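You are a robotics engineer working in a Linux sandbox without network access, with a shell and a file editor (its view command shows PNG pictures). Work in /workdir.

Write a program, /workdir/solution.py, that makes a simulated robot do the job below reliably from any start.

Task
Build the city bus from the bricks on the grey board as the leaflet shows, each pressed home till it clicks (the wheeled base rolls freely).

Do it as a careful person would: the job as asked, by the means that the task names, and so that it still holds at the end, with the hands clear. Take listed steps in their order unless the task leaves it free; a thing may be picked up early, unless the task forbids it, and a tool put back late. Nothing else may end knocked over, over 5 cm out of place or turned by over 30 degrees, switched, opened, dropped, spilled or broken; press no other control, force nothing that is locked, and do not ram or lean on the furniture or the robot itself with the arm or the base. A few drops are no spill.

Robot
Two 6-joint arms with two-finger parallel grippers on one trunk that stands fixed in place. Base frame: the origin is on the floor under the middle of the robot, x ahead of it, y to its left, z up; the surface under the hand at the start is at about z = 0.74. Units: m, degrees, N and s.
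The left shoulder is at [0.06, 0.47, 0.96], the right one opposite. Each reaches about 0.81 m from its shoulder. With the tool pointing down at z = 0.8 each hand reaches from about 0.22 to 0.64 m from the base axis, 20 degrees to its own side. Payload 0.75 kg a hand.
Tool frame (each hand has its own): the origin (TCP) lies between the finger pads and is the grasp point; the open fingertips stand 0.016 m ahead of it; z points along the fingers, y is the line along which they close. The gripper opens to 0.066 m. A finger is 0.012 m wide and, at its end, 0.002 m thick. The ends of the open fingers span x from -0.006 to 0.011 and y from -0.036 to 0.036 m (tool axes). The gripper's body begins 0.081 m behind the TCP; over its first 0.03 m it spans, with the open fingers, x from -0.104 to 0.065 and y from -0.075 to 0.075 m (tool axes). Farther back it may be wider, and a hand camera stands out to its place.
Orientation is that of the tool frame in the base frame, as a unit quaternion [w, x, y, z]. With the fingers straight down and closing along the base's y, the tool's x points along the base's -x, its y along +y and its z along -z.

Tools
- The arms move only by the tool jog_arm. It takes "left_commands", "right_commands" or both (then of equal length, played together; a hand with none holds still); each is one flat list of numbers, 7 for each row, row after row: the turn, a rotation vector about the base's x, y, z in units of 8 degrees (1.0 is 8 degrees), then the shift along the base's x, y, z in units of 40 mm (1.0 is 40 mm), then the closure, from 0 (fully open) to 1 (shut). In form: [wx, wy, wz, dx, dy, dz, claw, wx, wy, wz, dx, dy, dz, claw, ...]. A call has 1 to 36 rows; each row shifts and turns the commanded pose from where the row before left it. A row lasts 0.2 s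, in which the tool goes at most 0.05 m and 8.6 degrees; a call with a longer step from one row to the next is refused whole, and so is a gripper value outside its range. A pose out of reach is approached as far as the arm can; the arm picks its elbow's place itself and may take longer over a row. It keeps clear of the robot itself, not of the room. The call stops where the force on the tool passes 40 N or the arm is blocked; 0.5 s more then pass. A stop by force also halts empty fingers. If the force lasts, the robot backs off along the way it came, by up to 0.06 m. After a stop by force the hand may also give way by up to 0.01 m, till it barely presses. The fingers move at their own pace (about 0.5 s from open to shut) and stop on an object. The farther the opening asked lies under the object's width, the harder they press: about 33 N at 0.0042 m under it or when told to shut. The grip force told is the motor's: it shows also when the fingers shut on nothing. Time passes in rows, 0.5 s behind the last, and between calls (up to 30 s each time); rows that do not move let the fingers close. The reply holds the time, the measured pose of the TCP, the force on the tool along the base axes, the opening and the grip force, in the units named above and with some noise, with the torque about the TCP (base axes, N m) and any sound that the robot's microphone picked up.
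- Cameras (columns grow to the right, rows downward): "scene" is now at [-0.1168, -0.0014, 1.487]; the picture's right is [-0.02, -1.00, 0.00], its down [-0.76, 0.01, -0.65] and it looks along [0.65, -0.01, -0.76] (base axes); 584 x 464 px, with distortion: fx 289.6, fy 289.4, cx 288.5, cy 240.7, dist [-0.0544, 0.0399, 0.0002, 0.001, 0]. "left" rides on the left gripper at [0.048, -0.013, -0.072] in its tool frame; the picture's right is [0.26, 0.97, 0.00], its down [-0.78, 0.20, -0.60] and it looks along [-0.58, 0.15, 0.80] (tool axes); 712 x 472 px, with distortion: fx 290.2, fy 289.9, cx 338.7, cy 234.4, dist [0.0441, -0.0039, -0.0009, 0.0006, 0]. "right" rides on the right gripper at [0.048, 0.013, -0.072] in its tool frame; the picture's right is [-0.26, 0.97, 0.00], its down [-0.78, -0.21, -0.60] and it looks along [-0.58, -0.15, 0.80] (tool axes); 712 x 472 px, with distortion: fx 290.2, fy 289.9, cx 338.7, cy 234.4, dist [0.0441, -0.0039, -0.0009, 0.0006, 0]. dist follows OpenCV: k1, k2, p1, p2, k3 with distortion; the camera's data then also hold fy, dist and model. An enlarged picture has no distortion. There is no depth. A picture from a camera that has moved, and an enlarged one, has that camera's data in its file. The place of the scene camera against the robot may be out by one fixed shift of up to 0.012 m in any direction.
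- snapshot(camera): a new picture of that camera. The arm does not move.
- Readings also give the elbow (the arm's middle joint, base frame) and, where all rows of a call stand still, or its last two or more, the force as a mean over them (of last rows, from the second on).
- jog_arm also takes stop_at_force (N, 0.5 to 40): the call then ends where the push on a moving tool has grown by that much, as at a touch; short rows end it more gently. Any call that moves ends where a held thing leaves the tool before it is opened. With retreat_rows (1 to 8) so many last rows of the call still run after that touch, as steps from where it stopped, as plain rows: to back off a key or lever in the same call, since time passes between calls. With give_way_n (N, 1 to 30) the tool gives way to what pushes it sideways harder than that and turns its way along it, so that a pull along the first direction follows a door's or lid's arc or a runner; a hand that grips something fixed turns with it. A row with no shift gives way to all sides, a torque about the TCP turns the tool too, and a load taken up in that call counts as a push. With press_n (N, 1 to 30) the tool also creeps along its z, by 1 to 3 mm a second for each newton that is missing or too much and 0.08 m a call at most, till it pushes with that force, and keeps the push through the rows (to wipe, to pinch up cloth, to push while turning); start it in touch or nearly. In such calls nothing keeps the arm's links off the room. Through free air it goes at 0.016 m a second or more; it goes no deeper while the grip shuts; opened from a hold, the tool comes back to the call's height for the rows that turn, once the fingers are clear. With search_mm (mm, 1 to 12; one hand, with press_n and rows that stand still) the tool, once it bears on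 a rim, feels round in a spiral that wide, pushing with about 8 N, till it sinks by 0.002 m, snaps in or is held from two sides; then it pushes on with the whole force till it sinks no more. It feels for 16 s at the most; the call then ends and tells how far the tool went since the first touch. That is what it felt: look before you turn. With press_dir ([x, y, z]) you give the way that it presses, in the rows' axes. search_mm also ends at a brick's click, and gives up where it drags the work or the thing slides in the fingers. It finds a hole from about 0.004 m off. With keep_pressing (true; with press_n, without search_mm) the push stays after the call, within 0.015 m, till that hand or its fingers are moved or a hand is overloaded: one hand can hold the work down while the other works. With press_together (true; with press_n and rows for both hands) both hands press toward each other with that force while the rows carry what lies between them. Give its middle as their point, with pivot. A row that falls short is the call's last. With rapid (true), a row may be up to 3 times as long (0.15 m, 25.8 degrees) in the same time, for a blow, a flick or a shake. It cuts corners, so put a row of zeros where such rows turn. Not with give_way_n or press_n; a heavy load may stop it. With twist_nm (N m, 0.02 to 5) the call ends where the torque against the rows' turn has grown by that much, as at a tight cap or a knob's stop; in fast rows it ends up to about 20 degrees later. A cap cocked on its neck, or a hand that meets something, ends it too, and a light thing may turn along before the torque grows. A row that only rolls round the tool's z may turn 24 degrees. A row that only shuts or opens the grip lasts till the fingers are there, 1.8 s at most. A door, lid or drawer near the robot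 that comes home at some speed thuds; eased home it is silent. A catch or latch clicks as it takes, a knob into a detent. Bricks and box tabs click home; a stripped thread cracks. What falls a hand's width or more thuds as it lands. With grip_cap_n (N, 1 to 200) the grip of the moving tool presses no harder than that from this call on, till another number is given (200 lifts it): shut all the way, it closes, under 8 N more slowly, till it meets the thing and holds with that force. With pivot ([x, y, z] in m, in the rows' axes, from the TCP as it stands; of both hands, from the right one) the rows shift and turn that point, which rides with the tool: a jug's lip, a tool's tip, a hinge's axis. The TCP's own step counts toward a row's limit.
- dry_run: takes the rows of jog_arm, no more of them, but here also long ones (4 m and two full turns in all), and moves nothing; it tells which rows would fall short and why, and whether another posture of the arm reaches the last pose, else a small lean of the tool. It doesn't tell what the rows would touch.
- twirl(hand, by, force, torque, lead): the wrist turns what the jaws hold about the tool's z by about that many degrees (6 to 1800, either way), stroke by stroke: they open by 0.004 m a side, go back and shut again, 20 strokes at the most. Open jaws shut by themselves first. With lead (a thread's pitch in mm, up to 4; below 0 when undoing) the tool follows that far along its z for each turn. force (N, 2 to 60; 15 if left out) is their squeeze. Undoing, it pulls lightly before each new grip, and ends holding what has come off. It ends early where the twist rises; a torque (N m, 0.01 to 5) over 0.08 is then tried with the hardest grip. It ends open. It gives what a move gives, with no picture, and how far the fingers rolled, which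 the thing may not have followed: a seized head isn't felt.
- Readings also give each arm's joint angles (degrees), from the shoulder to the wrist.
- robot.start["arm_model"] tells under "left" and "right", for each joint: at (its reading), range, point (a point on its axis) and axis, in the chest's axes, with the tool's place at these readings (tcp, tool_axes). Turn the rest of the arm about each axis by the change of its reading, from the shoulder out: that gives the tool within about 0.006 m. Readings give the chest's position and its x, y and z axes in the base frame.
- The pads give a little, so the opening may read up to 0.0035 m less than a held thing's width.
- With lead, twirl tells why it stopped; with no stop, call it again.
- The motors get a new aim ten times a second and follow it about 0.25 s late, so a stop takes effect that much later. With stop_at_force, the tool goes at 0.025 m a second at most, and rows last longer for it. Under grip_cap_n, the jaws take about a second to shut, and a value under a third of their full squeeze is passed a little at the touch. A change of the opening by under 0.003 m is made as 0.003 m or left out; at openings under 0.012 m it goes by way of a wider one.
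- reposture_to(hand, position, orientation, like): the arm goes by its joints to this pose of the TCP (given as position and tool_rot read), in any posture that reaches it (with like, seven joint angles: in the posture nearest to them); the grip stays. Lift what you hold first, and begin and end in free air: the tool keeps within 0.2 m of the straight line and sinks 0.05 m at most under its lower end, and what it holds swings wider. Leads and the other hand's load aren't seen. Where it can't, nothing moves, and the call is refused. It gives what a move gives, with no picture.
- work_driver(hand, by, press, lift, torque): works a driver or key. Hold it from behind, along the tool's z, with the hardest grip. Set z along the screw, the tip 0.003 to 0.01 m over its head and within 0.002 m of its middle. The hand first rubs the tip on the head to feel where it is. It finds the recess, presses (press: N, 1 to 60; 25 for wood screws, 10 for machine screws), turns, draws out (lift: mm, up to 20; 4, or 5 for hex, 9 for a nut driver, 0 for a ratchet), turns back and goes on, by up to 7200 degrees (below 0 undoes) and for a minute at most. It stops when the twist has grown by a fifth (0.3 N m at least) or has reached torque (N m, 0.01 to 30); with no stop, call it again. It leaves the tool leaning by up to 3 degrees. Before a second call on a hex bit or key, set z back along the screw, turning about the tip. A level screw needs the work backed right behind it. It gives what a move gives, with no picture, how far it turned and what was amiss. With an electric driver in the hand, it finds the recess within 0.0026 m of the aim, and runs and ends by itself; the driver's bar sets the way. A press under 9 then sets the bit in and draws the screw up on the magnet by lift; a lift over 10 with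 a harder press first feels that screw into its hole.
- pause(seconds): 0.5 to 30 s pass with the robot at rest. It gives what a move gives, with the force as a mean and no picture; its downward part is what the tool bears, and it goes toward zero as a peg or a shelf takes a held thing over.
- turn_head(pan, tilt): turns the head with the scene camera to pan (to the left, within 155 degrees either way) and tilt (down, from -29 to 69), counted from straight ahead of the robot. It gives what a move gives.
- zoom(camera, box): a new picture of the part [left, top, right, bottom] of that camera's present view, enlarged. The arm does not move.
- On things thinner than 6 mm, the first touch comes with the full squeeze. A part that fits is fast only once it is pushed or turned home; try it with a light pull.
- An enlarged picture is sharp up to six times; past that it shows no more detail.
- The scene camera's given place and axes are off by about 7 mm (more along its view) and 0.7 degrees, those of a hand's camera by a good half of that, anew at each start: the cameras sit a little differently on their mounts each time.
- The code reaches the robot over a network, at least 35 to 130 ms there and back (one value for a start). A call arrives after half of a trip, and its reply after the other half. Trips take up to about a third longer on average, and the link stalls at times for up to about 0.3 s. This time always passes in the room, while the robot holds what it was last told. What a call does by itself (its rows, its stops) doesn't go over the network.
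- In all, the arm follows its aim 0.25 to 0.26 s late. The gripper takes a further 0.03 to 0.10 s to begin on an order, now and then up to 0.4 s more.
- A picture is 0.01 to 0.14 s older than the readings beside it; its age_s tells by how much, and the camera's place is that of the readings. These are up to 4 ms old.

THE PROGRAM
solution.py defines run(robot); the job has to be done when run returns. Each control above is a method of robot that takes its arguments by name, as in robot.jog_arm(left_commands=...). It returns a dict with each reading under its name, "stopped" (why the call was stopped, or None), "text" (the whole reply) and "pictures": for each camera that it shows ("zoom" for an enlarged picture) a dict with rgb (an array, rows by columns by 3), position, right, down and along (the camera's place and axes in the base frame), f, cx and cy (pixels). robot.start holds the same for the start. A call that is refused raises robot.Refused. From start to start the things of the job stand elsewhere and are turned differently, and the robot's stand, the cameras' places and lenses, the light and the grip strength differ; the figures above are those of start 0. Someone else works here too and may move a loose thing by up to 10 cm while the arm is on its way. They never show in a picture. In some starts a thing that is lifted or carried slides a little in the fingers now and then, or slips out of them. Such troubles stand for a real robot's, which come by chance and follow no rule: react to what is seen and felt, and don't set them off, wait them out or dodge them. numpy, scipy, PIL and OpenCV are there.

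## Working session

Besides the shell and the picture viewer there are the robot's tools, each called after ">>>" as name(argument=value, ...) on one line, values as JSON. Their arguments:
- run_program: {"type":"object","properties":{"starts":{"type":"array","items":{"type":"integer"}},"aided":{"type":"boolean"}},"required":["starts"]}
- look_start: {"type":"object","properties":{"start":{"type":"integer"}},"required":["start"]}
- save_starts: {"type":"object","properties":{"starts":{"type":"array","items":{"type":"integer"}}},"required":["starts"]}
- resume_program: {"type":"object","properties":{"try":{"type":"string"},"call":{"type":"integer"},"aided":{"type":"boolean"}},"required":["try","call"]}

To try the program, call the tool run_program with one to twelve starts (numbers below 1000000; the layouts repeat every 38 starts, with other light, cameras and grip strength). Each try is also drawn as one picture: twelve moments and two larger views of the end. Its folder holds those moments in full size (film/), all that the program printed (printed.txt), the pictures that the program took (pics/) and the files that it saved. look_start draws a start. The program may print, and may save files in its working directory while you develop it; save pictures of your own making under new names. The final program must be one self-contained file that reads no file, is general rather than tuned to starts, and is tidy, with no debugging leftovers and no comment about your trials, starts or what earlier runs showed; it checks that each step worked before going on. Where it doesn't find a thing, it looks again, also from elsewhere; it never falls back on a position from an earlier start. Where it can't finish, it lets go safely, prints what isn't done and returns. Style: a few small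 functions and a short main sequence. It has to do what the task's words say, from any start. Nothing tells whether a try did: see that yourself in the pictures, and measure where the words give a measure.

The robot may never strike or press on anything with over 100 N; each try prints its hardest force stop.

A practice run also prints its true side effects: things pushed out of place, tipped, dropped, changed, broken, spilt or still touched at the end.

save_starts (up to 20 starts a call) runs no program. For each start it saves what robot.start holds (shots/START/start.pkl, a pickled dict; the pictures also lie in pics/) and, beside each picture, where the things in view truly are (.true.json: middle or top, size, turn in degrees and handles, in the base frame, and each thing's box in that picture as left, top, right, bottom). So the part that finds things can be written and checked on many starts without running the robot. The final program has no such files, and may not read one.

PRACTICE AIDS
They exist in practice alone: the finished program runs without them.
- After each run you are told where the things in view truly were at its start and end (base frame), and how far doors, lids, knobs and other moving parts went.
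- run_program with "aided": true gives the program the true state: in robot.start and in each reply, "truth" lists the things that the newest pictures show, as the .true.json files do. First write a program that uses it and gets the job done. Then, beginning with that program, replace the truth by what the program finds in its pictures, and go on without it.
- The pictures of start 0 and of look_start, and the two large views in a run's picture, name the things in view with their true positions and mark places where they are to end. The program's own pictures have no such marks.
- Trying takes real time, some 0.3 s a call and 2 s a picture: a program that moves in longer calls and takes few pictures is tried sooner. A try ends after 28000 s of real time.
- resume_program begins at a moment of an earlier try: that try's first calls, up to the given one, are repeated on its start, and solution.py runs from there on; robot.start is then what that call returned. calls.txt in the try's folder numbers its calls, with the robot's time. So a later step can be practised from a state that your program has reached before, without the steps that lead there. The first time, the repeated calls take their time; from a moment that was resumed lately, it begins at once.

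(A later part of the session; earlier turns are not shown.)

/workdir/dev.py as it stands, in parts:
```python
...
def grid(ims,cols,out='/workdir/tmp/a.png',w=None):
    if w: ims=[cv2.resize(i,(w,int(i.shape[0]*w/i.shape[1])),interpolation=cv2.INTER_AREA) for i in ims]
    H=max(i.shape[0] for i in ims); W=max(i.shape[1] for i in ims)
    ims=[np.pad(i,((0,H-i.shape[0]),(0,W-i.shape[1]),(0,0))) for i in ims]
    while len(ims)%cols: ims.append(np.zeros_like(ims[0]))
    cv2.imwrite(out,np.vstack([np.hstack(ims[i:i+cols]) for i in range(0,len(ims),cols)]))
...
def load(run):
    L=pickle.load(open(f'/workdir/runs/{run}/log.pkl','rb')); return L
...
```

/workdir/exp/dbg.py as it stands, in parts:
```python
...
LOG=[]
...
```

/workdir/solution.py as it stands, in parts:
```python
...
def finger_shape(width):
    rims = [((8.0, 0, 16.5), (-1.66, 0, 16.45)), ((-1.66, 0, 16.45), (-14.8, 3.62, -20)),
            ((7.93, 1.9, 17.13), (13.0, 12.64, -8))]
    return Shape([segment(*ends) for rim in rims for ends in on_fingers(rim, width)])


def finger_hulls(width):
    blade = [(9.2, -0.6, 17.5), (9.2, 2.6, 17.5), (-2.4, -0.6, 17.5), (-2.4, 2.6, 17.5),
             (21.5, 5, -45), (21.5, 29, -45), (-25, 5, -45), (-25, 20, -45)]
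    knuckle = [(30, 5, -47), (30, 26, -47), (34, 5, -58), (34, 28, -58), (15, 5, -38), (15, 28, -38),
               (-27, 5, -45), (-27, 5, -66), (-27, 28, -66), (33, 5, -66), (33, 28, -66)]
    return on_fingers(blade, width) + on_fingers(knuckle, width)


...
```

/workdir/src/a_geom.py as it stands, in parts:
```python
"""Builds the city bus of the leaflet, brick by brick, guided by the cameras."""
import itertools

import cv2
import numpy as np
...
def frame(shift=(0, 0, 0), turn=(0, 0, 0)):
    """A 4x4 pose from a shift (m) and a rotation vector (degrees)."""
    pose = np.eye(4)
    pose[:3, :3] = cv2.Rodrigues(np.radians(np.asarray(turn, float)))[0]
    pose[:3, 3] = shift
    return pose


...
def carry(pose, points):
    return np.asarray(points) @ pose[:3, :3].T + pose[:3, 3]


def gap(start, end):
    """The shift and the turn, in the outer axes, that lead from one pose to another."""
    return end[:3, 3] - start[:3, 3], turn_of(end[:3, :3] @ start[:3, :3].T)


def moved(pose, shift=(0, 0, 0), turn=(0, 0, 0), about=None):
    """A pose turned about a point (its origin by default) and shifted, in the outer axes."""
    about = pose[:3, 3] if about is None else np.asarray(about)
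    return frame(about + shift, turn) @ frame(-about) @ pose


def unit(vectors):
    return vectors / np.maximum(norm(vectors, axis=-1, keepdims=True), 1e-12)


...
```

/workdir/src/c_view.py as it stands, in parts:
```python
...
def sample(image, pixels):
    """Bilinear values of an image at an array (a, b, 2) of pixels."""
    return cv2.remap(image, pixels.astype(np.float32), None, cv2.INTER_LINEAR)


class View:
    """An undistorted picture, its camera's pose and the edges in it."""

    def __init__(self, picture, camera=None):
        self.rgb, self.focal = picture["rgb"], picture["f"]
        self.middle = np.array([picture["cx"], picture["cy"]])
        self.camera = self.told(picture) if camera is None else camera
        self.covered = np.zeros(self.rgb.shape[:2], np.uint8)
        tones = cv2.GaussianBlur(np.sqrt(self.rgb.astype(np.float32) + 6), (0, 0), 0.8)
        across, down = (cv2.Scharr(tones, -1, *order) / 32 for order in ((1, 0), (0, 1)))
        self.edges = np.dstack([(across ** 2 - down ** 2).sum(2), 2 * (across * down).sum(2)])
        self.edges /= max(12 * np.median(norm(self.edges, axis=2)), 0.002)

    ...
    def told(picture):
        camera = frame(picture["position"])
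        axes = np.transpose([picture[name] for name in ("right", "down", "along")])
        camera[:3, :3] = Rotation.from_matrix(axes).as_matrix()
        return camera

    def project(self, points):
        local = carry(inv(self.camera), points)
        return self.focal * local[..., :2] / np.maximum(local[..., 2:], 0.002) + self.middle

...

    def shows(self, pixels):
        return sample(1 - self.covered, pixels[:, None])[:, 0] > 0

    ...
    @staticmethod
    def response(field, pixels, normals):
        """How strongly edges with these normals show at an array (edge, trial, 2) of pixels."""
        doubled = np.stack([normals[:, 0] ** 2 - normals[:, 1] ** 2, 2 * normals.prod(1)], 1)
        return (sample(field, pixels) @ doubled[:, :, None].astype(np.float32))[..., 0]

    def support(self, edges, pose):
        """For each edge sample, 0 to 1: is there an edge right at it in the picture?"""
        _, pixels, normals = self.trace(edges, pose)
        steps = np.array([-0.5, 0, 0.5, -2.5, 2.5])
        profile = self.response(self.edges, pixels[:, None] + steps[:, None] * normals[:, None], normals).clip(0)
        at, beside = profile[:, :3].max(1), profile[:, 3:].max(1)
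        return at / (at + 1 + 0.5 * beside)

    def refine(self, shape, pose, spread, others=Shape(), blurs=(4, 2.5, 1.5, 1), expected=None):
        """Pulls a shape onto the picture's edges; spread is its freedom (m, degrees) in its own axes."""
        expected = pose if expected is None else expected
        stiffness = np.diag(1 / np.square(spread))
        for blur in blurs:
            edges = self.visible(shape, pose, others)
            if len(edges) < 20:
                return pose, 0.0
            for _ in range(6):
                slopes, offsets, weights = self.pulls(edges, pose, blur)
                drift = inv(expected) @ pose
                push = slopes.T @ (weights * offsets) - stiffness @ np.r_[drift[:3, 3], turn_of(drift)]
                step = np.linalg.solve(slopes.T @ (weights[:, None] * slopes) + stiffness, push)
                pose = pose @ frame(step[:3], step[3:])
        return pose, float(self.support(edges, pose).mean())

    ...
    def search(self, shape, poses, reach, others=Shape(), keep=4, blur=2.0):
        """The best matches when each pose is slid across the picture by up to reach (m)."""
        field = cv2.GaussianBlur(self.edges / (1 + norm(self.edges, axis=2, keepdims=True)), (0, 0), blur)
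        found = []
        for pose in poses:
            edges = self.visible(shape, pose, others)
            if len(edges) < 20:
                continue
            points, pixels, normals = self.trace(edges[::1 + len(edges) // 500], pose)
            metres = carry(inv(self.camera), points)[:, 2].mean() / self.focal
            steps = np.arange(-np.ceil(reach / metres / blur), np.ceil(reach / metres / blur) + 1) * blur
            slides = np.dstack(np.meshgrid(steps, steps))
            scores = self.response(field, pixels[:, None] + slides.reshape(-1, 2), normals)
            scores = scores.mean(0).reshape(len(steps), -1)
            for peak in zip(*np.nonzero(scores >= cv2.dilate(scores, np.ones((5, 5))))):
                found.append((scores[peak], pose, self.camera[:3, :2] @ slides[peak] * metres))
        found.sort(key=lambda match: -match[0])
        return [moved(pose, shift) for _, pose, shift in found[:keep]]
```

```bash
cd /workdir && mkdir -p old && cp src/d_arm.py old/d_arm1.py && cp exp/dbg.py old/dbg1.py && mv t[1-7].py old/ && cat > src/d_arm.py <<'E'
# ---------------------------------------------------------------- arms

OPEN = 0.066
TIP = np.array([0.0033, 0, 0.0165])
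DOWN = np.diag([-1.0, 1, -1, 1])
LOWEST = np.array([-100, -150, 12, -110, 8, -170])
HIGHEST = np.array([100, -10, 160, 110, 122, 170])
ROWS_PER_DEGREE = np.array([0.3, 0.3, 0.2, 0.15, 0.15, 0.15])
STIFFNESS = np.array([100.0, 100, 45, 20, 30, 10])


class Arm:
    """One arm. Its poses are true ones: the readings, corrected by what its camera has seen."""

    def __init__(self, robot, side):
        self.robot, self.side, self.reply = robot, side, robot.start
        model = robot.start["arm_model"][side]
        joints = np.vstack([np.array(model["point"])[1::2], model["tcp"]]) + robot.start["chest position"]
        self.shoulder, self.links = joints[0], norm(np.diff(joints, axis=0), axis=1)
        self.aim, self.claw = self.reading(), 0.0
        self.offset, self.twist = np.eye(4), np.eye(4)
        self.mount = inv(self.aim) @ View.told(robot.start["pictures"][side])
        self.sag = np.array([0, 0, -0.7, 0, 0.3, 0])
        self.friction = np.array([0.12, 0.8, 0.17, 0.15, 0.15, 0.05])

    def reading(self):
        pose = frame(self.reply[self.side + "_position"])
        pose[:3, :3] = Rotation.from_quat(np.roll(self.reply[self.side + "_tool_rot"], -1)).as_matrix()
        return pose

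    def pose(self):
        return self.offset @ self.reading() @ self.twist

    def width(self):
        return self.reply[self.side + "_width"]

    def angles(self, poses):
        """Waist, shoulder, elbow and three wrist angles for one pose of the tool, or for many."""
        poses = inv(self.offset) @ poses @ inv(self.twist)
        upper, fore, hand = self.links
        x, y, z = (poses[..., :3, 3] - hand * poses[..., :3, 2] - self.shoulder).T
        bend = np.arccos(np.clip((x * x + y * y + z * z - upper ** 2 - fore ** 2) / (2 * upper * fore), -1, 1))
        dip = -np.arctan2(z, np.hypot(x, y)) - np.arctan2(fore * np.sin(bend), upper + fore * np.cos(bend))
        forearm = Rotation.from_euler("ZY", np.transpose([np.arctan2(y, x), dip + bend]))
        wrist = forearm.inv() * Rotation.from_matrix((poses @ frame(turn=-90 * Y))[..., :3, :3])
        return np.degrees([np.arctan2(y, x), dip, bend, *wrist.as_euler("XYX").T]).T

    def place(self, angles):
        """The reading that belongs to some angles."""
        pose = frame(self.shoulder)
        for axis, angle, length in zip((Z, Y, Y, X, Y, X), angles, (0, *self.links[:2], 0, 0, self.links[2])):
            pose = pose @ frame(turn=axis * angle) @ frame(length * X)
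        return pose @ frame(turn=90 * Y)

    def strain(self, poses):
        """Grows as poses near the joints' limits."""
        angles = self.angles(poses)
        return (10 / np.maximum([angles - LOWEST, HIGHEST - angles], 1e-3)).sum((0, -1))

    def rows_to(self, aim):
        shift, turn = gap(self.aim, aim)
        count = int(max(norm(shift) / 0.048, norm(turn) / 8.4)) + 1
        self.aim = aim
        return [[*(turn / 8 / count), *(shift / 0.04 / count), self.claw]] * count

    def play(self, rows):
        rows = rows + self.rows_to(self.aim)
        for first in range(0, len(rows), 36):
            self.reply = self.robot.jog_arm(**{self.side + "_commands": np.ravel(rows[first:first + 36]).tolist()})
            if self.reply["stopped"]:
                self.aim = self.reading()
                return False
        return True

    def go(self, *poses, learn=True):
        """Moves through poses, leading each joint by its sag and friction, which it learns in free air."""
        rows, goal = [], self.angles(self.pose())
        for pose in poses:
            start, goal = goal, self.angles(pose)
            way = np.clip((goal - start) / 0.06, -1, 1)
            count = int(norm((goal - start) * ROWS_PER_DEGREE)) + 2
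            for part in np.sin(np.linspace(0, np.pi / 2, count + 1)[1:]) ** 2:
                rows += self.rows_to(self.place(start + part * (goal - start) + self.sag + way * self.friction))
        free = self.play(rows)
        if free and learn:
            short = np.clip(goal - self.angles(self.pose()), -1, 1) * (abs(way) == 1)
            self.sag += 0.5 * short
            self.friction = np.maximum(self.friction + 0.12 * short * way, 0)
        return free

    def push(self, force):
        """Bears straight down where the tool stands; no force lets the joints go slack."""
        angles = self.angles(self.pose())
        levers = [self.place(angles)[2, 3] - self.place(angles + step)[2, 3] for step in np.eye(6)] / np.radians(1)
        lead = np.degrees(force * levers / STIFFNESS) + self.friction * np.clip(force * levers, -1, 1)
        return self.play(self.rows_to(self.place(angles + self.sag + lead)))

    def grip(self, width):
        self.claw = 1 - width / OPEN
        self.play(self.rows_to(self.aim))

    def look(self):
        height, width = self.robot.start["pictures"][self.side]["rgb"].shape[:2]
        view = View(self.robot.zoom(camera=self.side, box=[0, 0, width, height]), self.pose() @ self.mount)
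        for hull in finger_hulls(self.width()):
            view.paint(view.covered, carry(self.pose(), hull), 1)
        return view

    def calibrate(self):
        """Finds how the camera sits on the hand, from where it sees the open fingers."""
        view = View(self.robot.zoom(camera=self.side, box=[160, 80, 540, 332]), self.mount)
        fingers = finger_shape(self.width())
        trials = view.search(fingers, [frame(depth * Z) for depth in np.arange(-0.012, 0.013, 0.001)], 0.014)
        best = max(view.refine(fingers, trial, [0.01] * 3 + [0.3] * 3) for trial in trials)
        self.mount = inv(best.pose) @ self.mount
        return best


E
python - <<'E'
import re
p='/workdir/src/c_view.py'; s=open(p).read()
s=s.replace('''class View:
    """An undistorted picture, its camera's pose and the edges in it."""

    def __init__(self, picture, camera=None):
''','''@dataclass(order=True)
class Fit:
    """A shape's pose in a picture: merit weighs all the evidence, score is the share of edges found."""
    merit: float
    score: float
    pose: np.ndarray = field(compare=False)


class View:
    """An enlarged picture, its camera's pose and the edges in it."""

    def __init__(self, reply, camera=None):
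        picture = reply["pictures"]["zoom"]
''')
s=s.replace("return pose, 0.0","return Fit(-np.inf, 0.0, pose)")
s=s.replace("        return pose, float(self.support(edges, pose).mean())","        support = self.support(edges, pose)\n        return Fit(np.sum(support - 0.35), support.mean(), pose)")
s=s.replace('''    def shows(self, pixels):''','''    def paint(self, mask, points, value):
        """Fills the outline of some points in a mask."""
        return cv2.fillConvexPoly(mask, cv2.convexHull(self.project(points).round().astype(np.int32)), value)

    def shows(self, pixels):''')
s=s.replace("def response(field, pixels","def response(edges, pixels").replace("(sample(field, pixels) @","(sample(edges, pixels) @").replace("field = cv2.Gauss","soft = cv2.Gauss").replace("self.response(field,","self.response(soft,")
open(p,'w').write(s)
p='/workdir/src/a_geom.py'; s=open(p).read()
s=s.replace("import itertools\n","import itertools\nfrom dataclasses import dataclass, field\n"); open(p,'w').write(s)
E
head -14 old/dbg1.py > exp/dbg.py
cat > exp/e8.py <<'E'
def shot(robot,cam,tag,c,half):
    ax=np.array([cam[k] for k in('right','down','along')]); l=ax@(np.array(c)-cam['position']); p=cam['f']*l[:2]/l[2]+(cam['cx'],cam['cy']); h=cam['f']*half/l[2]*np.array([1,464/584])
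    p=np.clip(p,h,(584,464)-h); r=robot.zoom(camera='scene',box=[int(v) for v in(*(p-h),*(p+h))]); z=dict(r['pictures']['zoom']); z['rgb']=cv2.imencode('.png',z['rgb'])[1]; LOG.append(dict(tag=tag,pic=z,c=c))
def run(robot):
  try:
    A=[Arm(robot,h) for h in('left','right')]
    for a in A:
        a.go(frame(a.shoulder+(0.29,0,0.04))@DOWN); f=a.calibrate(); LOG.append(dict(tag='cal',score=f.score,pose=f.pose))
    robot.turn_head(pan=0,tilt=52); r=robot.zoom(camera='scene',box=[0,0,584,464]); cam=r['pictures']['zoom']; th=[t for t in r['truth'] if 'size' in t]
    z=dict(cam); z['rgb']=cv2.imencode('.png',z['rgb'])[1]; LOG.append(dict(tag='all',pic=z,truth=th))
    for y in(0.34,0,-0.34): shot(robot,cam,'over',(0.45,y,0.745),0.29)
    P=[t for t in th if t['size'][0]<0.2]
    for t in P: shot(robot,cam,t['name'],t['centre'],0.14)
    b=[t for t in th if 'board' in t['name']][0]
    S=[np.array([x,y,0.746]) for x in b['centre'][0]+np.arange(-.13,.13,.01) for y in np.arange(-.3,0,.01)]
    S=[p for p in S if min(norm(p[:2]-t['centre'][:2])-t['size'][0]/2 for t in P)>0.06]; p=min(S,key=lambda p:abs(norm(p[:2]-a.shoulder[:2])-0.5))
    T=frame(p,(0,0,120))@DOWN@frame(-TIP); rng=np.random.default_rng(0)
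    def note(tag,goal): LOG.append(dict(tag=tag,goal=goal,pose=a.pose(),q=a.angles(a.pose()),qc=a.angles(a.aim),F=a.reply['right_wrist_force'],M=a.reply['right_moment'],sag=a.sag.copy(),fr=a.friction.copy(),stop=a.reply['stopped']))
    a.claw=1
    for k in range(3):
        for h in(.09,.03,.012,.006,.003,0,.004,.002,0,.012):
            G=moved(T,(*rng.normal(0,.0007,2),h+.04)); a.go(G); note('move',G)
    for h in np.arange(.02,-.03,-.0025):
        G=moved(T,h*Z); a.go(G,learn=h>0.016); note('touch',G)
        if a.pose()[2,3]-G[2,3]>0.004: break
    for F in(5,10,15,20,25,25,15,5,0):
        ok=a.push(F); note('push%d'%F,G)
        if not ok: break
    a.go(moved(a.pose(),.05*Z))
  finally: pickle.dump(LOG,open('log.pkl','wb'))
E
cat src/*.py exp/dbg.py exp/e8.py > solution.py; python - <<'E'
exec(open('/workdir/dev.py').read())
class R: start=pickle.load(open('/workdir/shots/0/start.pkl','rb'))
for h in('left','right'):
    a=Arm(R,h); q=a.angles(a.pose()); print(a.links,q,gap(a.place(q),a.pose()),a.strain(np.array([a.pose()]*3)),a.angles(frame(a.shoulder+(0.29,0,0.04))@DOWN))
E
```

```text
[0.31 0.3  0.2 ] [-50.34 -71.12  67.21   0.01  94.65 -50.11] (array([0., 0., 0.]), array([-0.,  0.,  0.])) [1.64 1.64 1.64] [  0.   -90.49 103.23   0.    77.26   0.  ]
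[0.31 0.3  0.2 ] [ 41.69 -67.46  73.72  -0.13  84.62  41.48] (array([ 0.,  0., -0.]), array([-0.,  0., -0.])) [1.52 1.52 1.52] [  0.   -90.47 103.22   0.    77.25   0.  ]
```

>>> run_program(starts=[1,6,8,10,11,12,13,18,19], aided=true)

```text
start 1: the program crashed; ended at 13 s after 20 calls; force stops 0; side effects: none; picture: runs/010_start1/film.png
truly, at the start (base frame, m): black wheeled base middle [0.548, -0.348, 0.764], turned -67.0 degrees; blue one-by-eight brick middle [0.353, -0.268, 0.758], turned -90.0 degrees; blue one-by-eight brick middle [0.353, 0.176, 0.758], turned -166.0 degrees; red two-by-four sloped brick middle [0.408, -0.238, 0.758], turned 179.0 degrees; yellow one-by-four window frame middle [0.357, -0.415, 0.767], turned 103.0 degrees; yellow one-by-four window frame middle [0.447, 0.107, 0.767], turned -133.0 degrees; white one-by-four window frame middle [0.435, 0.356, 0.761], turned 155.0 degrees; white one-by-four window frame middle [0.383, 0.28, 0.767], turned 119.0 degrees; red four-by-four building plate middle [0.572, 0.219, 0.751], turned 174.0 degrees; red four-by-four building plate middle [0.429, -0.393, 0.751], turned -180.0 degrees; yellow one-by-two brick middle [0.557, 0.341, 0.752], turned -61.0 degrees; building board middle [0.485, -0.07, 0.743], turned -90.0 degrees; toy wheel middle [0.486, -0.304, 0.76], turned to 0.0 degrees (shut 0.0, open 360.0)
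truly, at the end (base frame, m): black wheeled base middle [0.548, -0.348, 0.764], turned -67.0 degrees; blue one-by-eight brick middle [0.353, -0.268, 0.758], turned -90.0 degrees; blue one-by-eight brick middle [0.353, 0.176, 0.758], turned -166.0 degrees; red two-by-four sloped brick middle [0.408, -0.238, 0.758], turned 179.0 degrees; yellow one-by-four window frame middle [0.357, -0.415, 0.767], turned 103.0 degrees; yellow one-by-four window frame middle [0.447, 0.107, 0.767], turned -133.0 degrees; white one-by-four window frame middle [0.435, 0.356, 0.761], turned 155.0 degrees; white one-by-four window frame middle [0.383, 0.28, 0.767], turned 119.0 degrees; red four-by-four building plate middle [0.572, 0.219, 0.751], turned 174.0 degrees; red four-by-four building plate middle [0.429, -0.393, 0.751], turned -180.0 degrees; yellow one-by-two brick middle [0.557, 0.341, 0.752], turned -61.0 degrees; toy wheel middle [0.536, -0.424, 0.76], turned to 0.0 degrees (shut 0.0, open 360.0); toy wheel middle [0.486, -0.304, 0.76], turned to 0.0 degrees (shut 0.0, open 360.0); toy wheel middle [0.61, -0.392, 0.76], turned to 0.0 degrees (shut 0.0, open 360.0); toy wheel middle [0.56, -0.272, 0.76], turned to 0.0 degrees (shut 0.0, open 360.0)
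truly, parts that move: toy wheel turns from 0 (shut) to 360 (open) degrees: 0 at the start, 0 to 0 on the way, 0 at the end; toy wheel turns from 0 (shut) to 360 (open) degrees: 0 at the start, 0 to 0 on the way, 0 at the end; toy wheel turns from 0 (shut) to 360 (open) degrees: 0 at the start, 0 to 0 on the way, 0 at the end; toy wheel turns from 0 (shut) to 360 (open) degrees: 0 at the start, 0 to 0 on the way, 0 at the end; toy wheel turns from 0 (shut) to 360 (open) degrees: 0 at the start, 0 to 0 on the way, 0 at the end
Traceback (most recent call last):
  File "solution.py", line 453, in run
    b=[t for t in th if 'board' in t['name']][0]
      ~~~~~~~~~~~~~~~~~~~~~~~~~~~~~~~~~~~~~~~^^^
IndexError: list index out of range

start 6: the program crashed; ended at 15 s after 20 calls; force stops 0; side effects: none; picture: runs/010_start6/film.png
truly, at the start (base frame, m): black wheeled base middle [0.643, -0.27, 0.764], turned -93.0 degrees; blue one-by-eight brick middle [0.397, -0.356, 0.758], turned -177.0 degrees; blue one-by-eight brick middle [0.429, 0.4, 0.752], turned -18.0 degrees; red two-by-four sloped brick middle [0.448, -0.192, 0.758], turned 179.0 degrees; yellow one-by-four window frame middle [0.455, -0.442, 0.748], turned -150.0 degrees; yellow one-by-four window frame middle [0.498, 0.129, 0.767], turned 12.0 degrees; white one-by-four window frame middle [0.635, 0.237, 0.767], turned -87.0 degrees; white one-by-four window frame middle [0.483, 0.28, 0.767], turned -30.0 degrees; red four-by-four building plate middle [0.393, 0.226, 0.751], turned -2.0 degrees; red four-by-four building plate middle [0.461, -0.286, 0.751], turned -87.0 degrees; yellow one-by-two brick middle [0.568, 0.201, 0.758], turned -122.0 degrees; building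 board middle [0.523, -0.023, 0.743], turned -90.0 degrees; toy wheel middle [0.606, -0.203, 0.76], turned to 0.0 degrees (shut 0.0, open 360.0); toy wheel middle [0.6, -0.333, 0.76], turned to 0.0 degrees (shut 0.0, open 360.0); toy wheel middle [0.686, -0.206, 0.76], turned to 0.0 degrees (shut 0.0, open 360.0)
truly, at the end (base frame, m): black wheeled base middle [0.643, -0.27, 0.764], turned -93.0 degrees; blue one-by-eight brick middle [0.397, -0.356, 0.758], turned -177.0 degrees; blue one-by-eight brick middle [0.429, 0.4, 0.752], turned -18.0 degrees; red two-by-four sloped brick middle [0.448, -0.192, 0.758], turned 179.0 degrees; yellow one-by-four window frame middle [0.455, -0.442, 0.748], turned -150.0 degrees; yellow one-by-four window frame middle [0.498, 0.129, 0.767], turned 12.0 degrees; white one-by-four window frame middle [0.635, 0.237, 0.767], turned -87.0 degrees; white one-by-four window frame middle [0.483, 0.28, 0.767], turned -30.0 degrees; red four-by-four building plate middle [0.393, 0.226, 0.751], turned -2.0 degrees; red four-by-four building plate middle [0.461, -0.286, 0.751], turned -87.0 degrees; yellow one-by-two brick middle [0.568, 0.201, 0.758], turned -122.0 degrees; toy wheel middle [0.6, -0.333, 0.76], turned to 0.0 degrees (shut 0.0, open 360.0); toy wheel middle [0.68, -0.336, 0.76], turned to 0.0 degrees (shut 0.0, open 360.0); toy wheel middle [0.606, -0.203, 0.76], turned to 0.0 degrees (shut 0.0, open 360.0)
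truly, parts that move: toy wheel turns from 0 (shut) to 360 (open) degrees: 0 at the start, 0 to 0 on the way, 0 at the end; toy wheel turns from 0 (shut) to 360 (open) degrees: 0 at the start, 0 to 0 on the way, 0 at the end; toy wheel turns from 0 (shut) to 360 (open) degrees: 0 at the start, 0 to 0 on the way, 0 at the end; toy wheel turns from 0 (shut) to 360 (open) degrees: 0 at the start, 0 to 0 on the way, 0 at the end
Traceback (most recent call last):
  File "solution.py", line 453, in run
    b=[t for t in th if 'board' in t['name']][0]
      ~~~~~~~~~~~~~~~~~~~~~~~~~~~~~~~~~~~~~~~^^^
IndexError: list index out of range

start 8: the program ran to its end; ended at 74 s after 64 calls; force stops 1, the hardest at 40 N; side effects: none; picture: runs/010_start8/film.png
truly, at the start (base frame, m): black wheeled base middle [0.527, -0.419, 0.764], turned -128.0 degrees; blue one-by-eight brick middle [0.303, -0.318, 0.758], turned -90.0 degrees; blue one-by-eight brick middle [0.458, 0.084, 0.758], turned 101.0 degrees; red two-by-four sloped brick middle [0.373, -0.286, 0.758], turned 43.0 degrees; yellow one-by-four window frame middle [0.374, -0.382, 0.767], turned 154.0 degrees; yellow one-by-four window frame middle [0.404, 0.034, 0.767], turned -71.0 degrees; white one-by-four window frame middle [0.331, 0.312, 0.761], turned 32.0 degrees; white one-by-four window frame middle [0.419, 0.295, 0.761], turned -65.0 degrees; red four-by-four building plate middle [0.498, 0.256, 0.751], turned -79.0 degrees; red four-by-four building plate middle [0.368, -0.518, 0.749], turned -86.0 degrees; yellow one-by-two brick middle [0.533, 0.121, 0.758], turned -75.0 degrees; building board middle [0.435, -0.12, 0.743], turned -90.0 degrees; toy wheel middle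 [0.535, -0.343, 0.76], turned to 0.0 degrees (shut 0.0, open 360.0); toy wheel middle [0.455, -0.446, 0.76], turned to 0.0 degrees (shut 0.0, open 360.0)
truly, at the end (base frame, m): black wheeled base middle [0.527, -0.419, 0.764], turned -128.0 degrees; blue one-by-eight brick middle [0.303, -0.318, 0.758], turned -90.0 degrees; blue one-by-eight brick middle [0.458, 0.084, 0.758], turned 101.0 degrees; red two-by-four sloped brick middle [0.373, -0.286, 0.758], turned 43.0 degrees; yellow one-by-four window frame middle [0.374, -0.382, 0.767], turned 154.0 degrees; yellow one-by-four window frame middle [0.404, 0.034, 0.767], turned -71.0 degrees; white one-by-four window frame middle [0.331, 0.312, 0.761], turned 32.0 degrees; white one-by-four window frame middle [0.419, 0.295, 0.761], turned -65.0 degrees; red four-by-four building plate middle [0.498, 0.256, 0.751], turned -79.0 degrees; red four-by-four building plate middle [0.368, -0.518, 0.749], turned -86.0 degrees; yellow one-by-two brick middle [0.533, 0.121, 0.758], turned -75.0 degrees; building board middle [0.435, -0.12, 0.743], turned -90.0 degrees; toy wheel middle [0.535, -0.343, 0.76], turned to 0.1 degrees (shut 0.0, open 360.0); toy wheel middle [0.455, -0.446, 0.76], turned to 0.1 degrees (shut 0.0, open 360.0); city bus leaflet middle [0.772, -0.181, 0.873], turned -83.0 degrees
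truly, parts that move: toy wheel turns from 0 (shut) to 360 (open) degrees: 0 at the start, 0 to 0.1 on the way, 0.1 at the end; toy wheel turns from 0 (shut) to 360 (open) degrees: 0 at the start, 0 to 0.1 on the way, 0.1 at the end; toy wheel turns from 0 (shut) to 360 (open) degrees: 0 at the start, 0 to 0 on the way, 0 at the end; toy wheel turns from 0 (shut) to 360 (open) degrees: 0 at the start, 0 to 0 on the way, 0 at the end

start 10: the program crashed; ended at 16 s after 20 calls; force stops 0; side effects: none; picture: runs/010_start10/film.png
truly, at the start (base frame, m): black wheeled base middle [0.623, -0.239, 0.764], turned -3.0 degrees; blue one-by-eight brick middle [0.402, -0.296, 0.758], turned -33.0 degrees; blue one-by-eight brick middle [0.494, 0.187, 0.758], turned -90.0 degrees; red two-by-four sloped brick middle [0.458, -0.188, 0.758], turned 179.0 degrees; yellow one-by-four window frame middle [0.541, -0.35, 0.767], turned -16.0 degrees; yellow one-by-four window frame middle [0.45, 0.15, 0.767], turned -90.0 degrees; white one-by-four window frame middle [0.607, 0.249, 0.767], turned -168.0 degrees; white one-by-four window frame middle [0.612, 0.329, 0.767], turned -149.0 degrees; red four-by-four building plate middle [0.374, 0.203, 0.751], turned -70.0 degrees; red four-by-four building plate middle [0.446, -0.413, 0.75], turned -148.0 degrees; yellow one-by-two brick middle [0.376, 0.357, 0.757], turned -175.0 degrees; building board middle [0.535, -0.02, 0.743], turned -90.0 degrees; toy wheel middle [0.56, -0.196, 0.76], turned to -0.0 degrees (shut 0.0, open 360.0); toy wheel middle [0.556, -0.276, 0.76], turned to -0.0 degrees (shut 0.0, open 360.0); toy wheel middle [0.69, -0.202, 0.76], turned to -0.0 degrees (shut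 0.0, open 360.0); toy wheel middle [0.686, -0.282, 0.76], turned to -0.0 degrees (shut 0.0, open 360.0)
truly, at the end (base frame, m): black wheeled base middle [0.623, -0.239, 0.764], turned -3.0 degrees; blue one-by-eight brick middle [0.402, -0.296, 0.758], turned -33.0 degrees; blue one-by-eight brick middle [0.494, 0.187, 0.758], turned -90.0 degrees; red two-by-four sloped brick middle [0.458, -0.188, 0.758], turned 179.0 degrees; yellow one-by-four window frame middle [0.541, -0.35, 0.767], turned -16.0 degrees; yellow one-by-four window frame middle [0.45, 0.15, 0.767], turned -90.0 degrees; white one-by-four window frame middle [0.607, 0.249, 0.767], turned -168.0 degrees; white one-by-four window frame middle [0.612, 0.329, 0.767], turned -149.0 degrees; red four-by-four building plate middle [0.374, 0.203, 0.751], turned -70.0 degrees; red four-by-four building plate middle [0.446, -0.413, 0.75], turned -148.0 degrees; yellow one-by-two brick middle [0.376, 0.357, 0.757], turned -175.0 degrees; toy wheel middle [0.556, -0.276, 0.76], turned to -0.0 degrees (shut 0.0, open 360.0); toy wheel middle [0.56, -0.196, 0.76], turned to -0.0 degrees (shut 0.0, open 360.0)
truly, parts that move: toy wheel turns from 0 (shut) to 360 (open) degrees: -0 at the start, -0 to -0 on the way, -0 at the end; toy wheel turns from 0 (shut) to 360 (open) degrees: -0 at the start, -0 to -0 on the way, -0 at the end; toy wheel turns from 0 (shut) to 360 (open) degrees: -0 at the start, -0 to -0 on the way, -0 at the end; toy wheel turns from 0 (shut) to 360 (open) degrees: -0 at the start, -0 to -0 on the way, -0 at the end
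Traceback (most recent call last):
  File "solution.py", line 453, in run
    b=[t for t in th if 'board' in t['name']][0]
      ~~~~~~~~~~~~~~~~~~~~~~~~~~~~~~~~~~~~~~~^^^
IndexError: list index out of range

start 11: the program crashed; ended at 14 s after 20 calls; force stops 0; side effects: none; picture: runs/010_start11/film.png
truly, at the start (base frame, m): black wheeled base middle [0.563, -0.204, 0.764], turned 91.0 degrees; blue one-by-eight brick middle [0.408, -0.211, 0.758], turned -9.0 degrees; blue one-by-eight brick middle [0.338, 0.456, 0.752], turned 36.0 degrees; red two-by-four sloped brick middle [0.412, -0.136, 0.758], turned -180.0 degrees; yellow one-by-four window frame middle [0.41, -0.334, 0.767], turned -163.0 degrees; yellow one-by-four window frame middle [0.498, 0.186, 0.767], turned 7.0 degrees; white one-by-four window frame middle [0.549, 0.41, 0.767], turned -167.0 degrees; white one-by-four window frame middle [0.591, 0.294, 0.767], turned 38.0 degrees; red four-by-four building plate middle [0.479, 0.314, 0.751], turned 80.0 degrees; red four-by-four building plate middle [0.328, -0.289, 0.75], turned 96.0 degrees; yellow one-by-two brick middle [0.425, 0.433, 0.748], turned 154.0 degrees; building board middle [0.484, 0.034, 0.743], turned -88.0 degrees; toy wheel middle [0.522, -0.14, 0.76], turned to 0.0 degrees (shut 0.0, open 360.0); toy wheel middle [0.602, -0.138, 0.76], turned to 0.0 degrees (shut 0.0, open 360.0); toy wheel middle [0.525, -0.27, 0.76], turned to 0.0 degrees (shut 0.0, open 360.0)
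truly, at the end (base frame, m): black wheeled base middle [0.563, -0.204, 0.764], turned 91.0 degrees; blue one-by-eight brick middle [0.408, -0.211, 0.758], turned -9.0 degrees; blue one-by-eight brick middle [0.338, 0.456, 0.752], turned 36.0 degrees; red two-by-four sloped brick middle [0.412, -0.136, 0.758], turned -180.0 degrees; yellow one-by-four window frame middle [0.41, -0.334, 0.767], turned -163.0 degrees; yellow one-by-four window frame middle [0.498, 0.186, 0.767], turned 7.0 degrees; white one-by-four window frame middle [0.549, 0.41, 0.767], turned -167.0 degrees; white one-by-four window frame middle [0.591, 0.294, 0.767], turned 38.0 degrees; red four-by-four building plate middle [0.479, 0.314, 0.751], turned 80.0 degrees; red four-by-four building plate middle [0.328, -0.289, 0.75], turned 96.0 degrees; yellow one-by-two brick middle [0.425, 0.433, 0.748], turned 154.0 degrees; toy wheel middle [0.525, -0.27, 0.76], turned to 0.0 degrees (shut 0.0, open 360.0); toy wheel middle [0.522, -0.14, 0.76], turned to 0.0 degrees (shut 0.0, open 360.0)
truly, parts that move: toy wheel turns from 0 (shut) to 360 (open) degrees: 0 at the start, 0 to 0 on the way, 0 at the end; toy wheel turns from 0 (shut) to 360 (open) degrees: 0 at the start, 0 to 0 on the way, 0 at the end; toy wheel turns from 0 (shut) to 360 (open) degrees: 0 at the start, 0 to 0 on the way, 0 at the end; toy wheel turns from 0 (shut) to 360 (open) degrees: 0 at the start, 0 to 0 on the way, 0 at the end
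Traceback (most recent call last):
  File "solution.py", line 453, in run
    b=[t for t in th if 'board' in t['name']][0]
      ~~~~~~~~~~~~~~~~~~~~~~~~~~~~~~~~~~~~~~~^^^
IndexError: list index out of range

start 12: the program crashed; ended at 14 s after 20 calls; force stops 0; side effects: none; picture: runs/010_start12/film.png
truly, at the start (base frame, m): black wheeled base middle [0.569, -0.316, 0.764], turned -50.0 degrees; blue one-by-eight brick middle [0.35, -0.27, 0.758], turned -92.0 degrees; blue one-by-eight brick middle [0.327, 0.304, 0.748], turned -106.0 degrees; red two-by-four sloped brick middle [0.406, -0.241, 0.758], turned 177.0 degrees; yellow one-by-four window frame middle [0.435, -0.352, 0.767], turned 171.0 degrees; yellow one-by-four window frame middle [0.492, 0.069, 0.767], turned 162.0 degrees; white one-by-four window frame middle [0.372, 0.133, 0.767], turned 177.0 degrees; white one-by-four window frame middle [0.479, 0.165, 0.767], turned 143.0 degrees; red four-by-four building plate middle [0.543, 0.291, 0.751], turned 19.0 degrees; red four-by-four building plate middle [0.417, -0.424, 0.751], turned 165.0 degrees; yellow one-by-two brick middle [0.448, 0.268, 0.758], turned 7.0 degrees; building board middle [0.488, -0.076, 0.743], turned -92.0 degrees; toy wheel middle [0.496, -0.291, 0.76], turned to -0.0 degrees (shut 0.0, open 360.0)
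truly, at the end (base frame, m): black wheeled base middle [0.569, -0.316, 0.764], turned -50.0 degrees; blue one-by-eight brick middle [0.35, -0.27, 0.758], turned -92.0 degrees; blue one-by-eight brick middle [0.327, 0.304, 0.748], turned -106.0 degrees; red two-by-four sloped brick middle [0.406, -0.241, 0.758], turned 177.0 degrees; yellow one-by-four window frame middle [0.435, -0.352, 0.767], turned 171.0 degrees; yellow one-by-four window frame middle [0.492, 0.069, 0.767], turned 162.0 degrees; white one-by-four window frame middle [0.372, 0.133, 0.767], turned 177.0 degrees; white one-by-four window frame middle [0.479, 0.165, 0.767], turned 143.0 degrees; red four-by-four building plate middle [0.543, 0.291, 0.751], turned 19.0 degrees; red four-by-four building plate middle [0.417, -0.424, 0.751], turned 165.0 degrees; yellow one-by-two brick middle [0.448, 0.268, 0.758], turned 7.0 degrees; toy wheel middle [0.496, -0.291, 0.76], turned to -0.0 degrees (shut 0.0, open 360.0); toy wheel middle [0.579, -0.391, 0.76], turned to 0.0 degrees (shut 0.0, open 360.0); toy wheel middle [0.558, -0.24, 0.76], turned to 0.0 degrees (shut 0.0, open 360.0); toy wheel middle [0.641, -0.34, 0.76], turned to 0.0 degrees (shut 0.0, open 360.0)
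truly, parts that move: toy wheel turns from 0 (shut) to 360 (open) degrees: -0 at the start, -0 to -0 on the way, -0 at the end; toy wheel turns from 0 (shut) to 360 (open) degrees: -0 at the start, -0 to -0 on the way, -0 at the end; toy wheel turns from 0 (shut) to 360 (open) degrees: 0 at the start, 0 to 0 on the way, 0 at the end; toy wheel turns from 0 (shut) to 360 (open) degrees: 0 at the start, 0 to 0 on the way, 0 at the end; toy wheel turns from 0 (shut) to 360 (open) degrees: 0 at the start, 0 to 0 on the way, 0 at the end
Traceback (most recent call last):
  File "solution.py", line 453, in run
    b=[t for t in th if 'board' in t['name']][0]
      ~~~~~~~~~~~~~~~~~~~~~~~~~~~~~~~~~~~~~~~^^^
IndexError: list index out of range

start 13: the program crashed; ended at 14 s after 20 calls; force stops 0; side effects: none; picture: runs/010_start13/film.png
truly, at the start (base frame, m): black wheeled base middle [0.478, -0.406, 0.764], turned -107.0 degrees; blue one-by-eight brick middle [0.307, -0.312, 0.758], turned -90.0 degrees; blue one-by-eight brick middle [0.552, 0.148, 0.758], turned 142.0 degrees; red two-by-four sloped brick middle [0.362, -0.281, 0.758], turned 179.0 degrees; yellow one-by-four window frame middle [0.295, -0.428, 0.767], turned 10.0 degrees; yellow one-by-four window frame middle [0.435, 0.029, 0.767], turned -37.0 degrees; white one-by-four window frame middle [0.281, 0.117, 0.767], turned 66.0 degrees; white one-by-four window frame middle [0.39, 0.31, 0.761], turned 77.0 degrees; red four-by-four building plate middle [0.468, 0.257, 0.751], turned -94.0 degrees; red four-by-four building plate middle [0.316, -0.524, 0.749], turned -111.0 degrees; yellow one-by-two brick middle [0.384, 0.154, 0.758], turned 94.0 degrees;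 building board middle [0.437, -0.112, 0.743], turned -89.0 degrees; toy wheel middle [0.458, -0.332, 0.76], turned to -0.0 degrees (shut 0.0, open 360.0); toy wheel middle [0.421, -0.457, 0.76], turned to -0.0 degrees (shut 0.0, open 360.0); toy wheel middle [0.535, -0.355, 0.76], turned to -0.0 degrees (shut 0.0, open 360.0)
truly, at the end (base frame, m): black wheeled base middle [0.478, -0.406, 0.764], turned -107.0 degrees; blue one-by-eight brick middle [0.307, -0.312, 0.758], turned -90.0 degrees; blue one-by-eight brick middle [0.552, 0.148, 0.758], turned 142.0 degrees; red two-by-four sloped brick middle [0.362, -0.281, 0.758], turned 179.0 degrees; yellow one-by-four window frame middle [0.295, -0.428, 0.767], turned 10.0 degrees; yellow one-by-four window frame middle [0.435, 0.029, 0.767], turned -37.0 degrees; white one-by-four window frame middle [0.281, 0.117, 0.767], turned 66.0 degrees; white one-by-four window frame middle [0.39, 0.31, 0.761], turned 77.0 degrees; red four-by-four building plate middle [0.468, 0.257, 0.751], turned -94.0 degrees; red four-by-four building plate middle [0.316, -0.524, 0.749], turned -111.0 degrees; yellow one-by-two brick middle [0.384, 0.154, 0.758], turned 94.0 degrees; toy wheel middle [0.421, -0.457, 0.76], turned to -0.0 degrees (shut 0.0, open 360.0); toy wheel middle [0.497, -0.48, 0.76], turned to -0.0 degrees (shut 0.0, open 360.0); toy wheel middle [0.458, -0.332, 0.76], turned to -0.0 degrees (shut 0.0, open 360.0); toy wheel middle [0.535, -0.355, 0.76], turned to -0.0 degrees (shut 0.0, open 360.0)
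truly, parts that move: toy wheel turns from 0 (shut) to 360 (open) degrees: -0 at the start, -0 to -0 on the way, -0 at the end; toy wheel turns from 0 (shut) to 360 (open) degrees: -0 at the start, -0 to -0 on the way, -0 at the end; toy wheel turns from 0 (shut) to 360 (open) degrees: -0 at the start, -0 to -0 on the way, -0 at the end; toy wheel turns from 0 (shut) to 360 (open) degrees: -0 at the start, -0 to -0 on the way, -0 at the end
Traceback (most recent call last):
  File "solution.py", line 453, in run
    b=[t for t in th if 'board' in t['name']][0]
      ~~~~~~~~~~~~~~~~~~~~~~~~~~~~~~~~~~~~~~~^^^
IndexError: list index out of range

start 18: the program crashed; ended at 13 s after 20 calls; force stops 0; side effects: none; picture: runs/010_start18/film.png
truly, at the start (base frame, m): black wheeled base middle [0.443, -0.428, 0.761], turned 32.0 degrees; blue one-by-eight brick middle [0.4, -0.218, 0.758], turned -90.0 degrees; blue one-by-eight brick middle [0.548, 0.238, 0.758], turned -83.0 degrees; red two-by-four sloped brick middle [0.609, -0.162, 0.758], turned -165.0 degrees; yellow one-by-four window frame middle [0.39, -0.315, 0.767], turned -158.0 degrees; yellow one-by-four window frame middle [0.584, 0.129, 0.767], turned -141.0 degrees; white one-by-four window frame middle [0.406, 0.316, 0.767], turned 148.0 degrees; white one-by-four window frame middle [0.638, 0.226, 0.767], turned -92.0 degrees; red four-by-four building plate middle [0.663, 0.33, 0.751], turned -20.0 degrees; red four-by-four building plate middle [0.516, -0.288, 0.751], turned -82.0 degrees; yellow one-by-two brick middle [0.521, 0.383, 0.748], turned 39.0 degrees; building board middle [0.533, -0.02, 0.743], turned -90.0 degrees; toy wheel middle [0.477, -0.36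, 0.76], turned to 11.9 degrees (shut 0.0, open 360.0); toy wheel middle [0.367, -0.428, 0.754], turned to -2.7 degrees (shut 0.0, open 360.0); toy wheel middle [0.409, -0.496, 0.754], turned to -0.6 degrees (shut 0.0, open 360.0)
truly, at the end (base frame, m): black wheeled base middle [0.443, -0.428, 0.761], turned 32.0 degrees; blue one-by-eight brick middle [0.4, -0.218, 0.758], turned -90.0 degrees; blue one-by-eight brick middle [0.548, 0.238, 0.758], turned -83.0 degrees; red two-by-four sloped brick middle [0.609, -0.162, 0.758], turned -165.0 degrees; yellow one-by-four window frame middle [0.39, -0.315, 0.767], turned -158.0 degrees; yellow one-by-four window frame middle [0.584, 0.129, 0.767], turned -141.0 degrees; white one-by-four window frame middle [0.406, 0.316, 0.767], turned 148.0 degrees; white one-by-four window frame middle [0.638, 0.226, 0.767], turned -92.0 degrees; red four-by-four building plate middle [0.663, 0.33, 0.751], turned -20.0 degrees; red four-by-four building plate middle [0.516, -0.288, 0.751], turned -82.0 degrees; yellow one-by-two brick middle [0.521, 0.383, 0.748], turned 39.0 degrees; toy wheel middle [0.367, -0.428, 0.754], turned to -2.7 degrees (shut 0.0, open 360.0); toy wheel middle [0.409, -0.496, 0.754], turned to -0.6 degrees (shut 0.0, open 360.0); toy wheel middle [0.477, -0.36, 0.76], turned to 11.9 degrees (shut 0.0, open 360.0); toy wheel middle [0.519, -0.428, 0.76], turned to -1.7 degrees (shut 0.0, open 360.0)
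truly, parts that move: toy wheel turns from 0 (shut) to 360 (open) degrees: 11.9 at the start, 11.9 to 11.9 on the way, 11.9 at the end; toy wheel turns from 0 (shut) to 360 (open) degrees: -2.7 at the start, -2.7 to -2.7 on the way, -2.7 at the end; toy wheel turns from 0 (shut) to 360 (open) degrees: -0.6 at the start, -0.6 to -0.6 on the way, -0.6 at the end; toy wheel turns from 0 (shut) to 360 (open) degrees: -1.7 at the start, -1.7 to -1.7 on the way, -1.7 at the end
Traceback (most recent call last):
  File "solution.py", line 453, in run
    b=[t for t in th if 'board' in t['name']][0]
      ~~~~~~~~~~~~~~~~~~~~~~~~~~~~~~~~~~~~~~~^^^
IndexError: list index out of range

start 19: the program crashed; ended at 14 s after 20 calls; force stops 0; side effects: none; picture: runs/010_start19/film.png
truly, at the start (base frame, m): black wheeled base middle [0.497, -0.234, 0.764], turned 175.0 degrees; blue one-by-eight brick middle [0.385, -0.35, 0.758], turned 160.0 degrees; blue one-by-eight brick middle [0.345, 0.334, 0.758], turned -15.0 degrees; red two-by-four sloped brick middle [0.408, -0.119, 0.758], turned 111.0 degrees; yellow one-by-four window frame middle [0.292, -0.205, 0.767], turned 87.0 degrees; yellow one-by-four window frame middle [0.493, 0.178, 0.767], turned -70.0 degrees; white one-by-four window frame middle [0.319, 0.465, 0.761], turned 132.0 degrees; white one-by-four window frame middle [0.405, 0.247, 0.767], turned -78.0 degrees; red four-by-four building plate middle [0.55, 0.284, 0.751], turned 30.0 degrees; red four-by-four building plate middle [0.357, -0.248, 0.751], turned 127.0 degrees; yellow one-by-two brick middle [0.269, 0.278, 0.748], turned -87.0 degrees; building board middle [0.429, 0.027, 0.743], turned -92.0 degrees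; toy wheel middle [0.435, -0.189, 0.76], turned to 0.0 degrees (shut 0.0, open 360.0); toy wheel middle [0.429, -0.269, 0.76], turned to 0.0 degrees (shut 0.0, open 360.0); toy wheel middle [0.565, -0.2, 0.76], turned to 0.0 degrees (shut 0.0, open 360.0)
truly, at the end (base frame, m): black wheeled base middle [0.497, -0.234, 0.764], turned 175.0 degrees; blue one-by-eight brick middle [0.385, -0.35, 0.758], turned 160.0 degrees; blue one-by-eight brick middle [0.345, 0.334, 0.758], turned -15.0 degrees; red two-by-four sloped brick middle [0.408, -0.119, 0.758], turned 111.0 degrees; yellow one-by-four window frame middle [0.292, -0.205, 0.767], turned 87.0 degrees; yellow one-by-four window frame middle [0.493, 0.178, 0.767], turned -70.0 degrees; white one-by-four window frame middle [0.319, 0.465, 0.761], turned 132.0 degrees; white one-by-four window frame middle [0.405, 0.247, 0.767], turned -78.0 degrees; red four-by-four building plate middle [0.55, 0.284, 0.751], turned 30.0 degrees; red four-by-four building plate middle [0.357, -0.248, 0.751], turned 127.0 degrees; yellow one-by-two brick middle [0.269, 0.278, 0.748], turned -87.0 degrees; toy wheel middle [0.429, -0.269, 0.76], turned to 0.0 degrees (shut 0.0, open 360.0); toy wheel middle [0.558, -0.28, 0.76], turned to 0.0 degrees (shut 0.0, open 360.0); toy wheel middle [0.435, -0.189, 0.76], turned to 0.0 degrees (shut 0.0, open 360.0); toy wheel middle [0.565, -0.2, 0.76], turned to 0.0 degrees (shut 0.0, open 360.0)
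truly, parts that move: toy wheel turns from 0 (shut) to 360 (open) degrees: 0 at the start, 0 to 0 on the way, 0 at the end; toy wheel turns from 0 (shut) to 360 (open) degrees: 0 at the start, 0 to 0 on the way, 0 at the end; toy wheel turns from 0 (shut) to 360 (open) degrees: 0 at the start, 0 to 0 on the way, 0 at the end; toy wheel turns from 0 (shut) to 360 (open) degrees: 0 at the start, 0 to 0 on the way, 0 at the end
Traceback (most recent call last):
  File "solution.py", line 453, in run
    b=[t for t in th if 'board' in t['name']][0]
      ~~~~~~~~~~~~~~~~~~~~~~~~~~~~~~~~~~~~~~~^^^
IndexError: list index out of range
```

```bash
cd /workdir
cat > tmp/t8.py <<'E'
exec(open('dev.py').read())
L=load('010_start8')
class R: start=pickle.load(open('/workdir/shots/8/start.pkl','rb'))
a=Arm(R,'right')
for l in L:
    if 'goal' not in l: continue
    rad=unit((l['goal'][:3,3]-a.shoulder)*(1,1,0)); M=np.array([rad,np.cross(Z,rad),Z]); d,w=gap(l['goal'],l['pose'])
    if l['tag']=='move': print((M@d*1000).round(1),end=''); fr=l['fr']; sg=l['sag']; continue
    J=np.array([np.r_[gap(a.place(l['q']),a.place(l['q']+s*.01))[0]/np.radians(.01),gap(a.place(l['q']),a.place(l['q']+s*.01))[1]/.01] for s in np.eye(6)])
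    print('\n',l['tag'],(M@d*1000).round(1),'F',(M@l['F']).round(),'lag',(l['qc']-l['q'])[[1,2,4]],'tau',(J@np.r_[l['F'],l['M']])[[1,2,4]],l['stop'] and 'STOP',end='')
print(fr,sg,l['q'])
ims=[]
for s in(6,8,11,12,19):
    L=load(f'010_start{s}'); print([round(l['score'],2) for l in L if l['tag']=='cal'],end='')
    o=[l for l in L if l['tag']=='over']; ims+=[cv2.imdecode(l['pic']['rgb'],1)[:,:,::-1] for l in [l for l in L if l['tag']=='all']+[o[0],o[2]]]
grid(ims,3,w=500)
E
python tmp/t8.py
```

```text
[-1.6  0.9 -6.5][-0.4  1.  -0.7][-0.3  0.9 -0.6][-1.2  0.1 -0.9][ 1.   2.1 -1.3][-0.1  0.5 -0.7][-3.3 -0.6 -2.5][-0.   1.  -0.9][-1.2 -0.   1.6][-1.1 -0.9 -2.4][ 0.2 -0.3 -0.7][ 2.3 -1.3  2.6][0.1 0.2 1.3][ 0.2 -1.1 -0.1][0.2 0.5 1.1][ 0.1  1.2 -0.2][-2.2 -0.7 -1.9][ 0.  -0.6 -0.3][ 0.9 -0.1  0.9][-1.4 -0.2 -1.3][ 0.6 -0.2 -1.3][ 0.4 -0.   0.3][0.1 0.1 1.2][-1.3  1.3 -1.2][-0.3  0.8 -1.2][2.1 0.6 1.3][-0.7 -0.3 -1.1][-0.4 -0.2 -1. ][-0.7  0.6  1.3][ 1.4 -0.6  1.4]
 touch [0.5 0.7 0.4] F [2. 1. 5.] lag [-0.05  0.78 -1.74] tau [-2.52 -1.72 -0.11] None
 touch [ 0.2 -0.2 -0.4] F [-1.  1.  5.] lag [-0.15  0.85 -1.77] tau [-1.91 -0.68  0.41] None
 touch [-0.5  0.3  0.2] F [2. 0. 4.] lag [ 0.04  0.55 -1.56] tau [-1.88 -1.32 -0.06] None
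 touch [ 1.4 -0.1  1. ] F [-3.  0.  4.] lag [-0.12  0.51 -1.79] tau [-1.02  0.33  0.83] None
 touch [-2.5  0.1 -1.5] F [-5.  0.  2.] lag [-0.14  0.52 -1.91] tau [0.11 1.52 1.12] None
 touch [-1.2  0.2 -0.5] F [-12.   1.   4.] lag [-0.18  0.28 -2.07] tau [0.35 3.5  2.62] None
 touch [-1.7  0.1 -0.7] F [-5.  0.  4.] lag [-0.18  0.66 -2.14] tau [-0.83  1.15  1.31] None
 touch [-0.1  0.   0.6] F [-4.  0.  4.] lag [-0.1   0.59 -2.  ] tau [-0.73  0.88  1.14] None
 touch [-0.3  0.2  1.1] F [ 2. -0.  5.] lag [ 0.07  0.7  -1.83] tau [-2.5  -1.55 -0.  ] None
 touch [-0.6  0.1  2.6] F [-12.   0.   7.] lag [ 0.26  0.1  -2.  ] tau [-1.3   2.59  2.43] None
 touch [-0.5  0.   5. ] F [-14.  -0.  11.] lag [ 0.53  0.12 -2.28] tau [-2.55  2.52  2.84] None
 push5 [-0.6  0.   4.9] F [16.  0. 16.] lag [ 1.4   2.17 -1.3 ] tau [-11.04  -9.62  -2.87] None
 push10 [-2.1  0.9  5. ] F [-0.  1.  3.] lag [0. 0. 0.] tau [-1.3  -0.56  0.15] STOP[0.13 0.9  0.26 0.12 0.24 0.08] [ 0.3  -0.97  0.47 -0.94 -1.54  0.76] [ 49.98 -34.64  69.54  -0.2   54.72 -70.  ]
[np.float32(0.95), np.float32(0.87)][np.float32(0.96), np.float32(0.94)][np.float32(0.94), np.float32(0.83)][np.float32(0.96), np.float32(0.94)][np.float32(0.96), np.float32(0.85)]
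```

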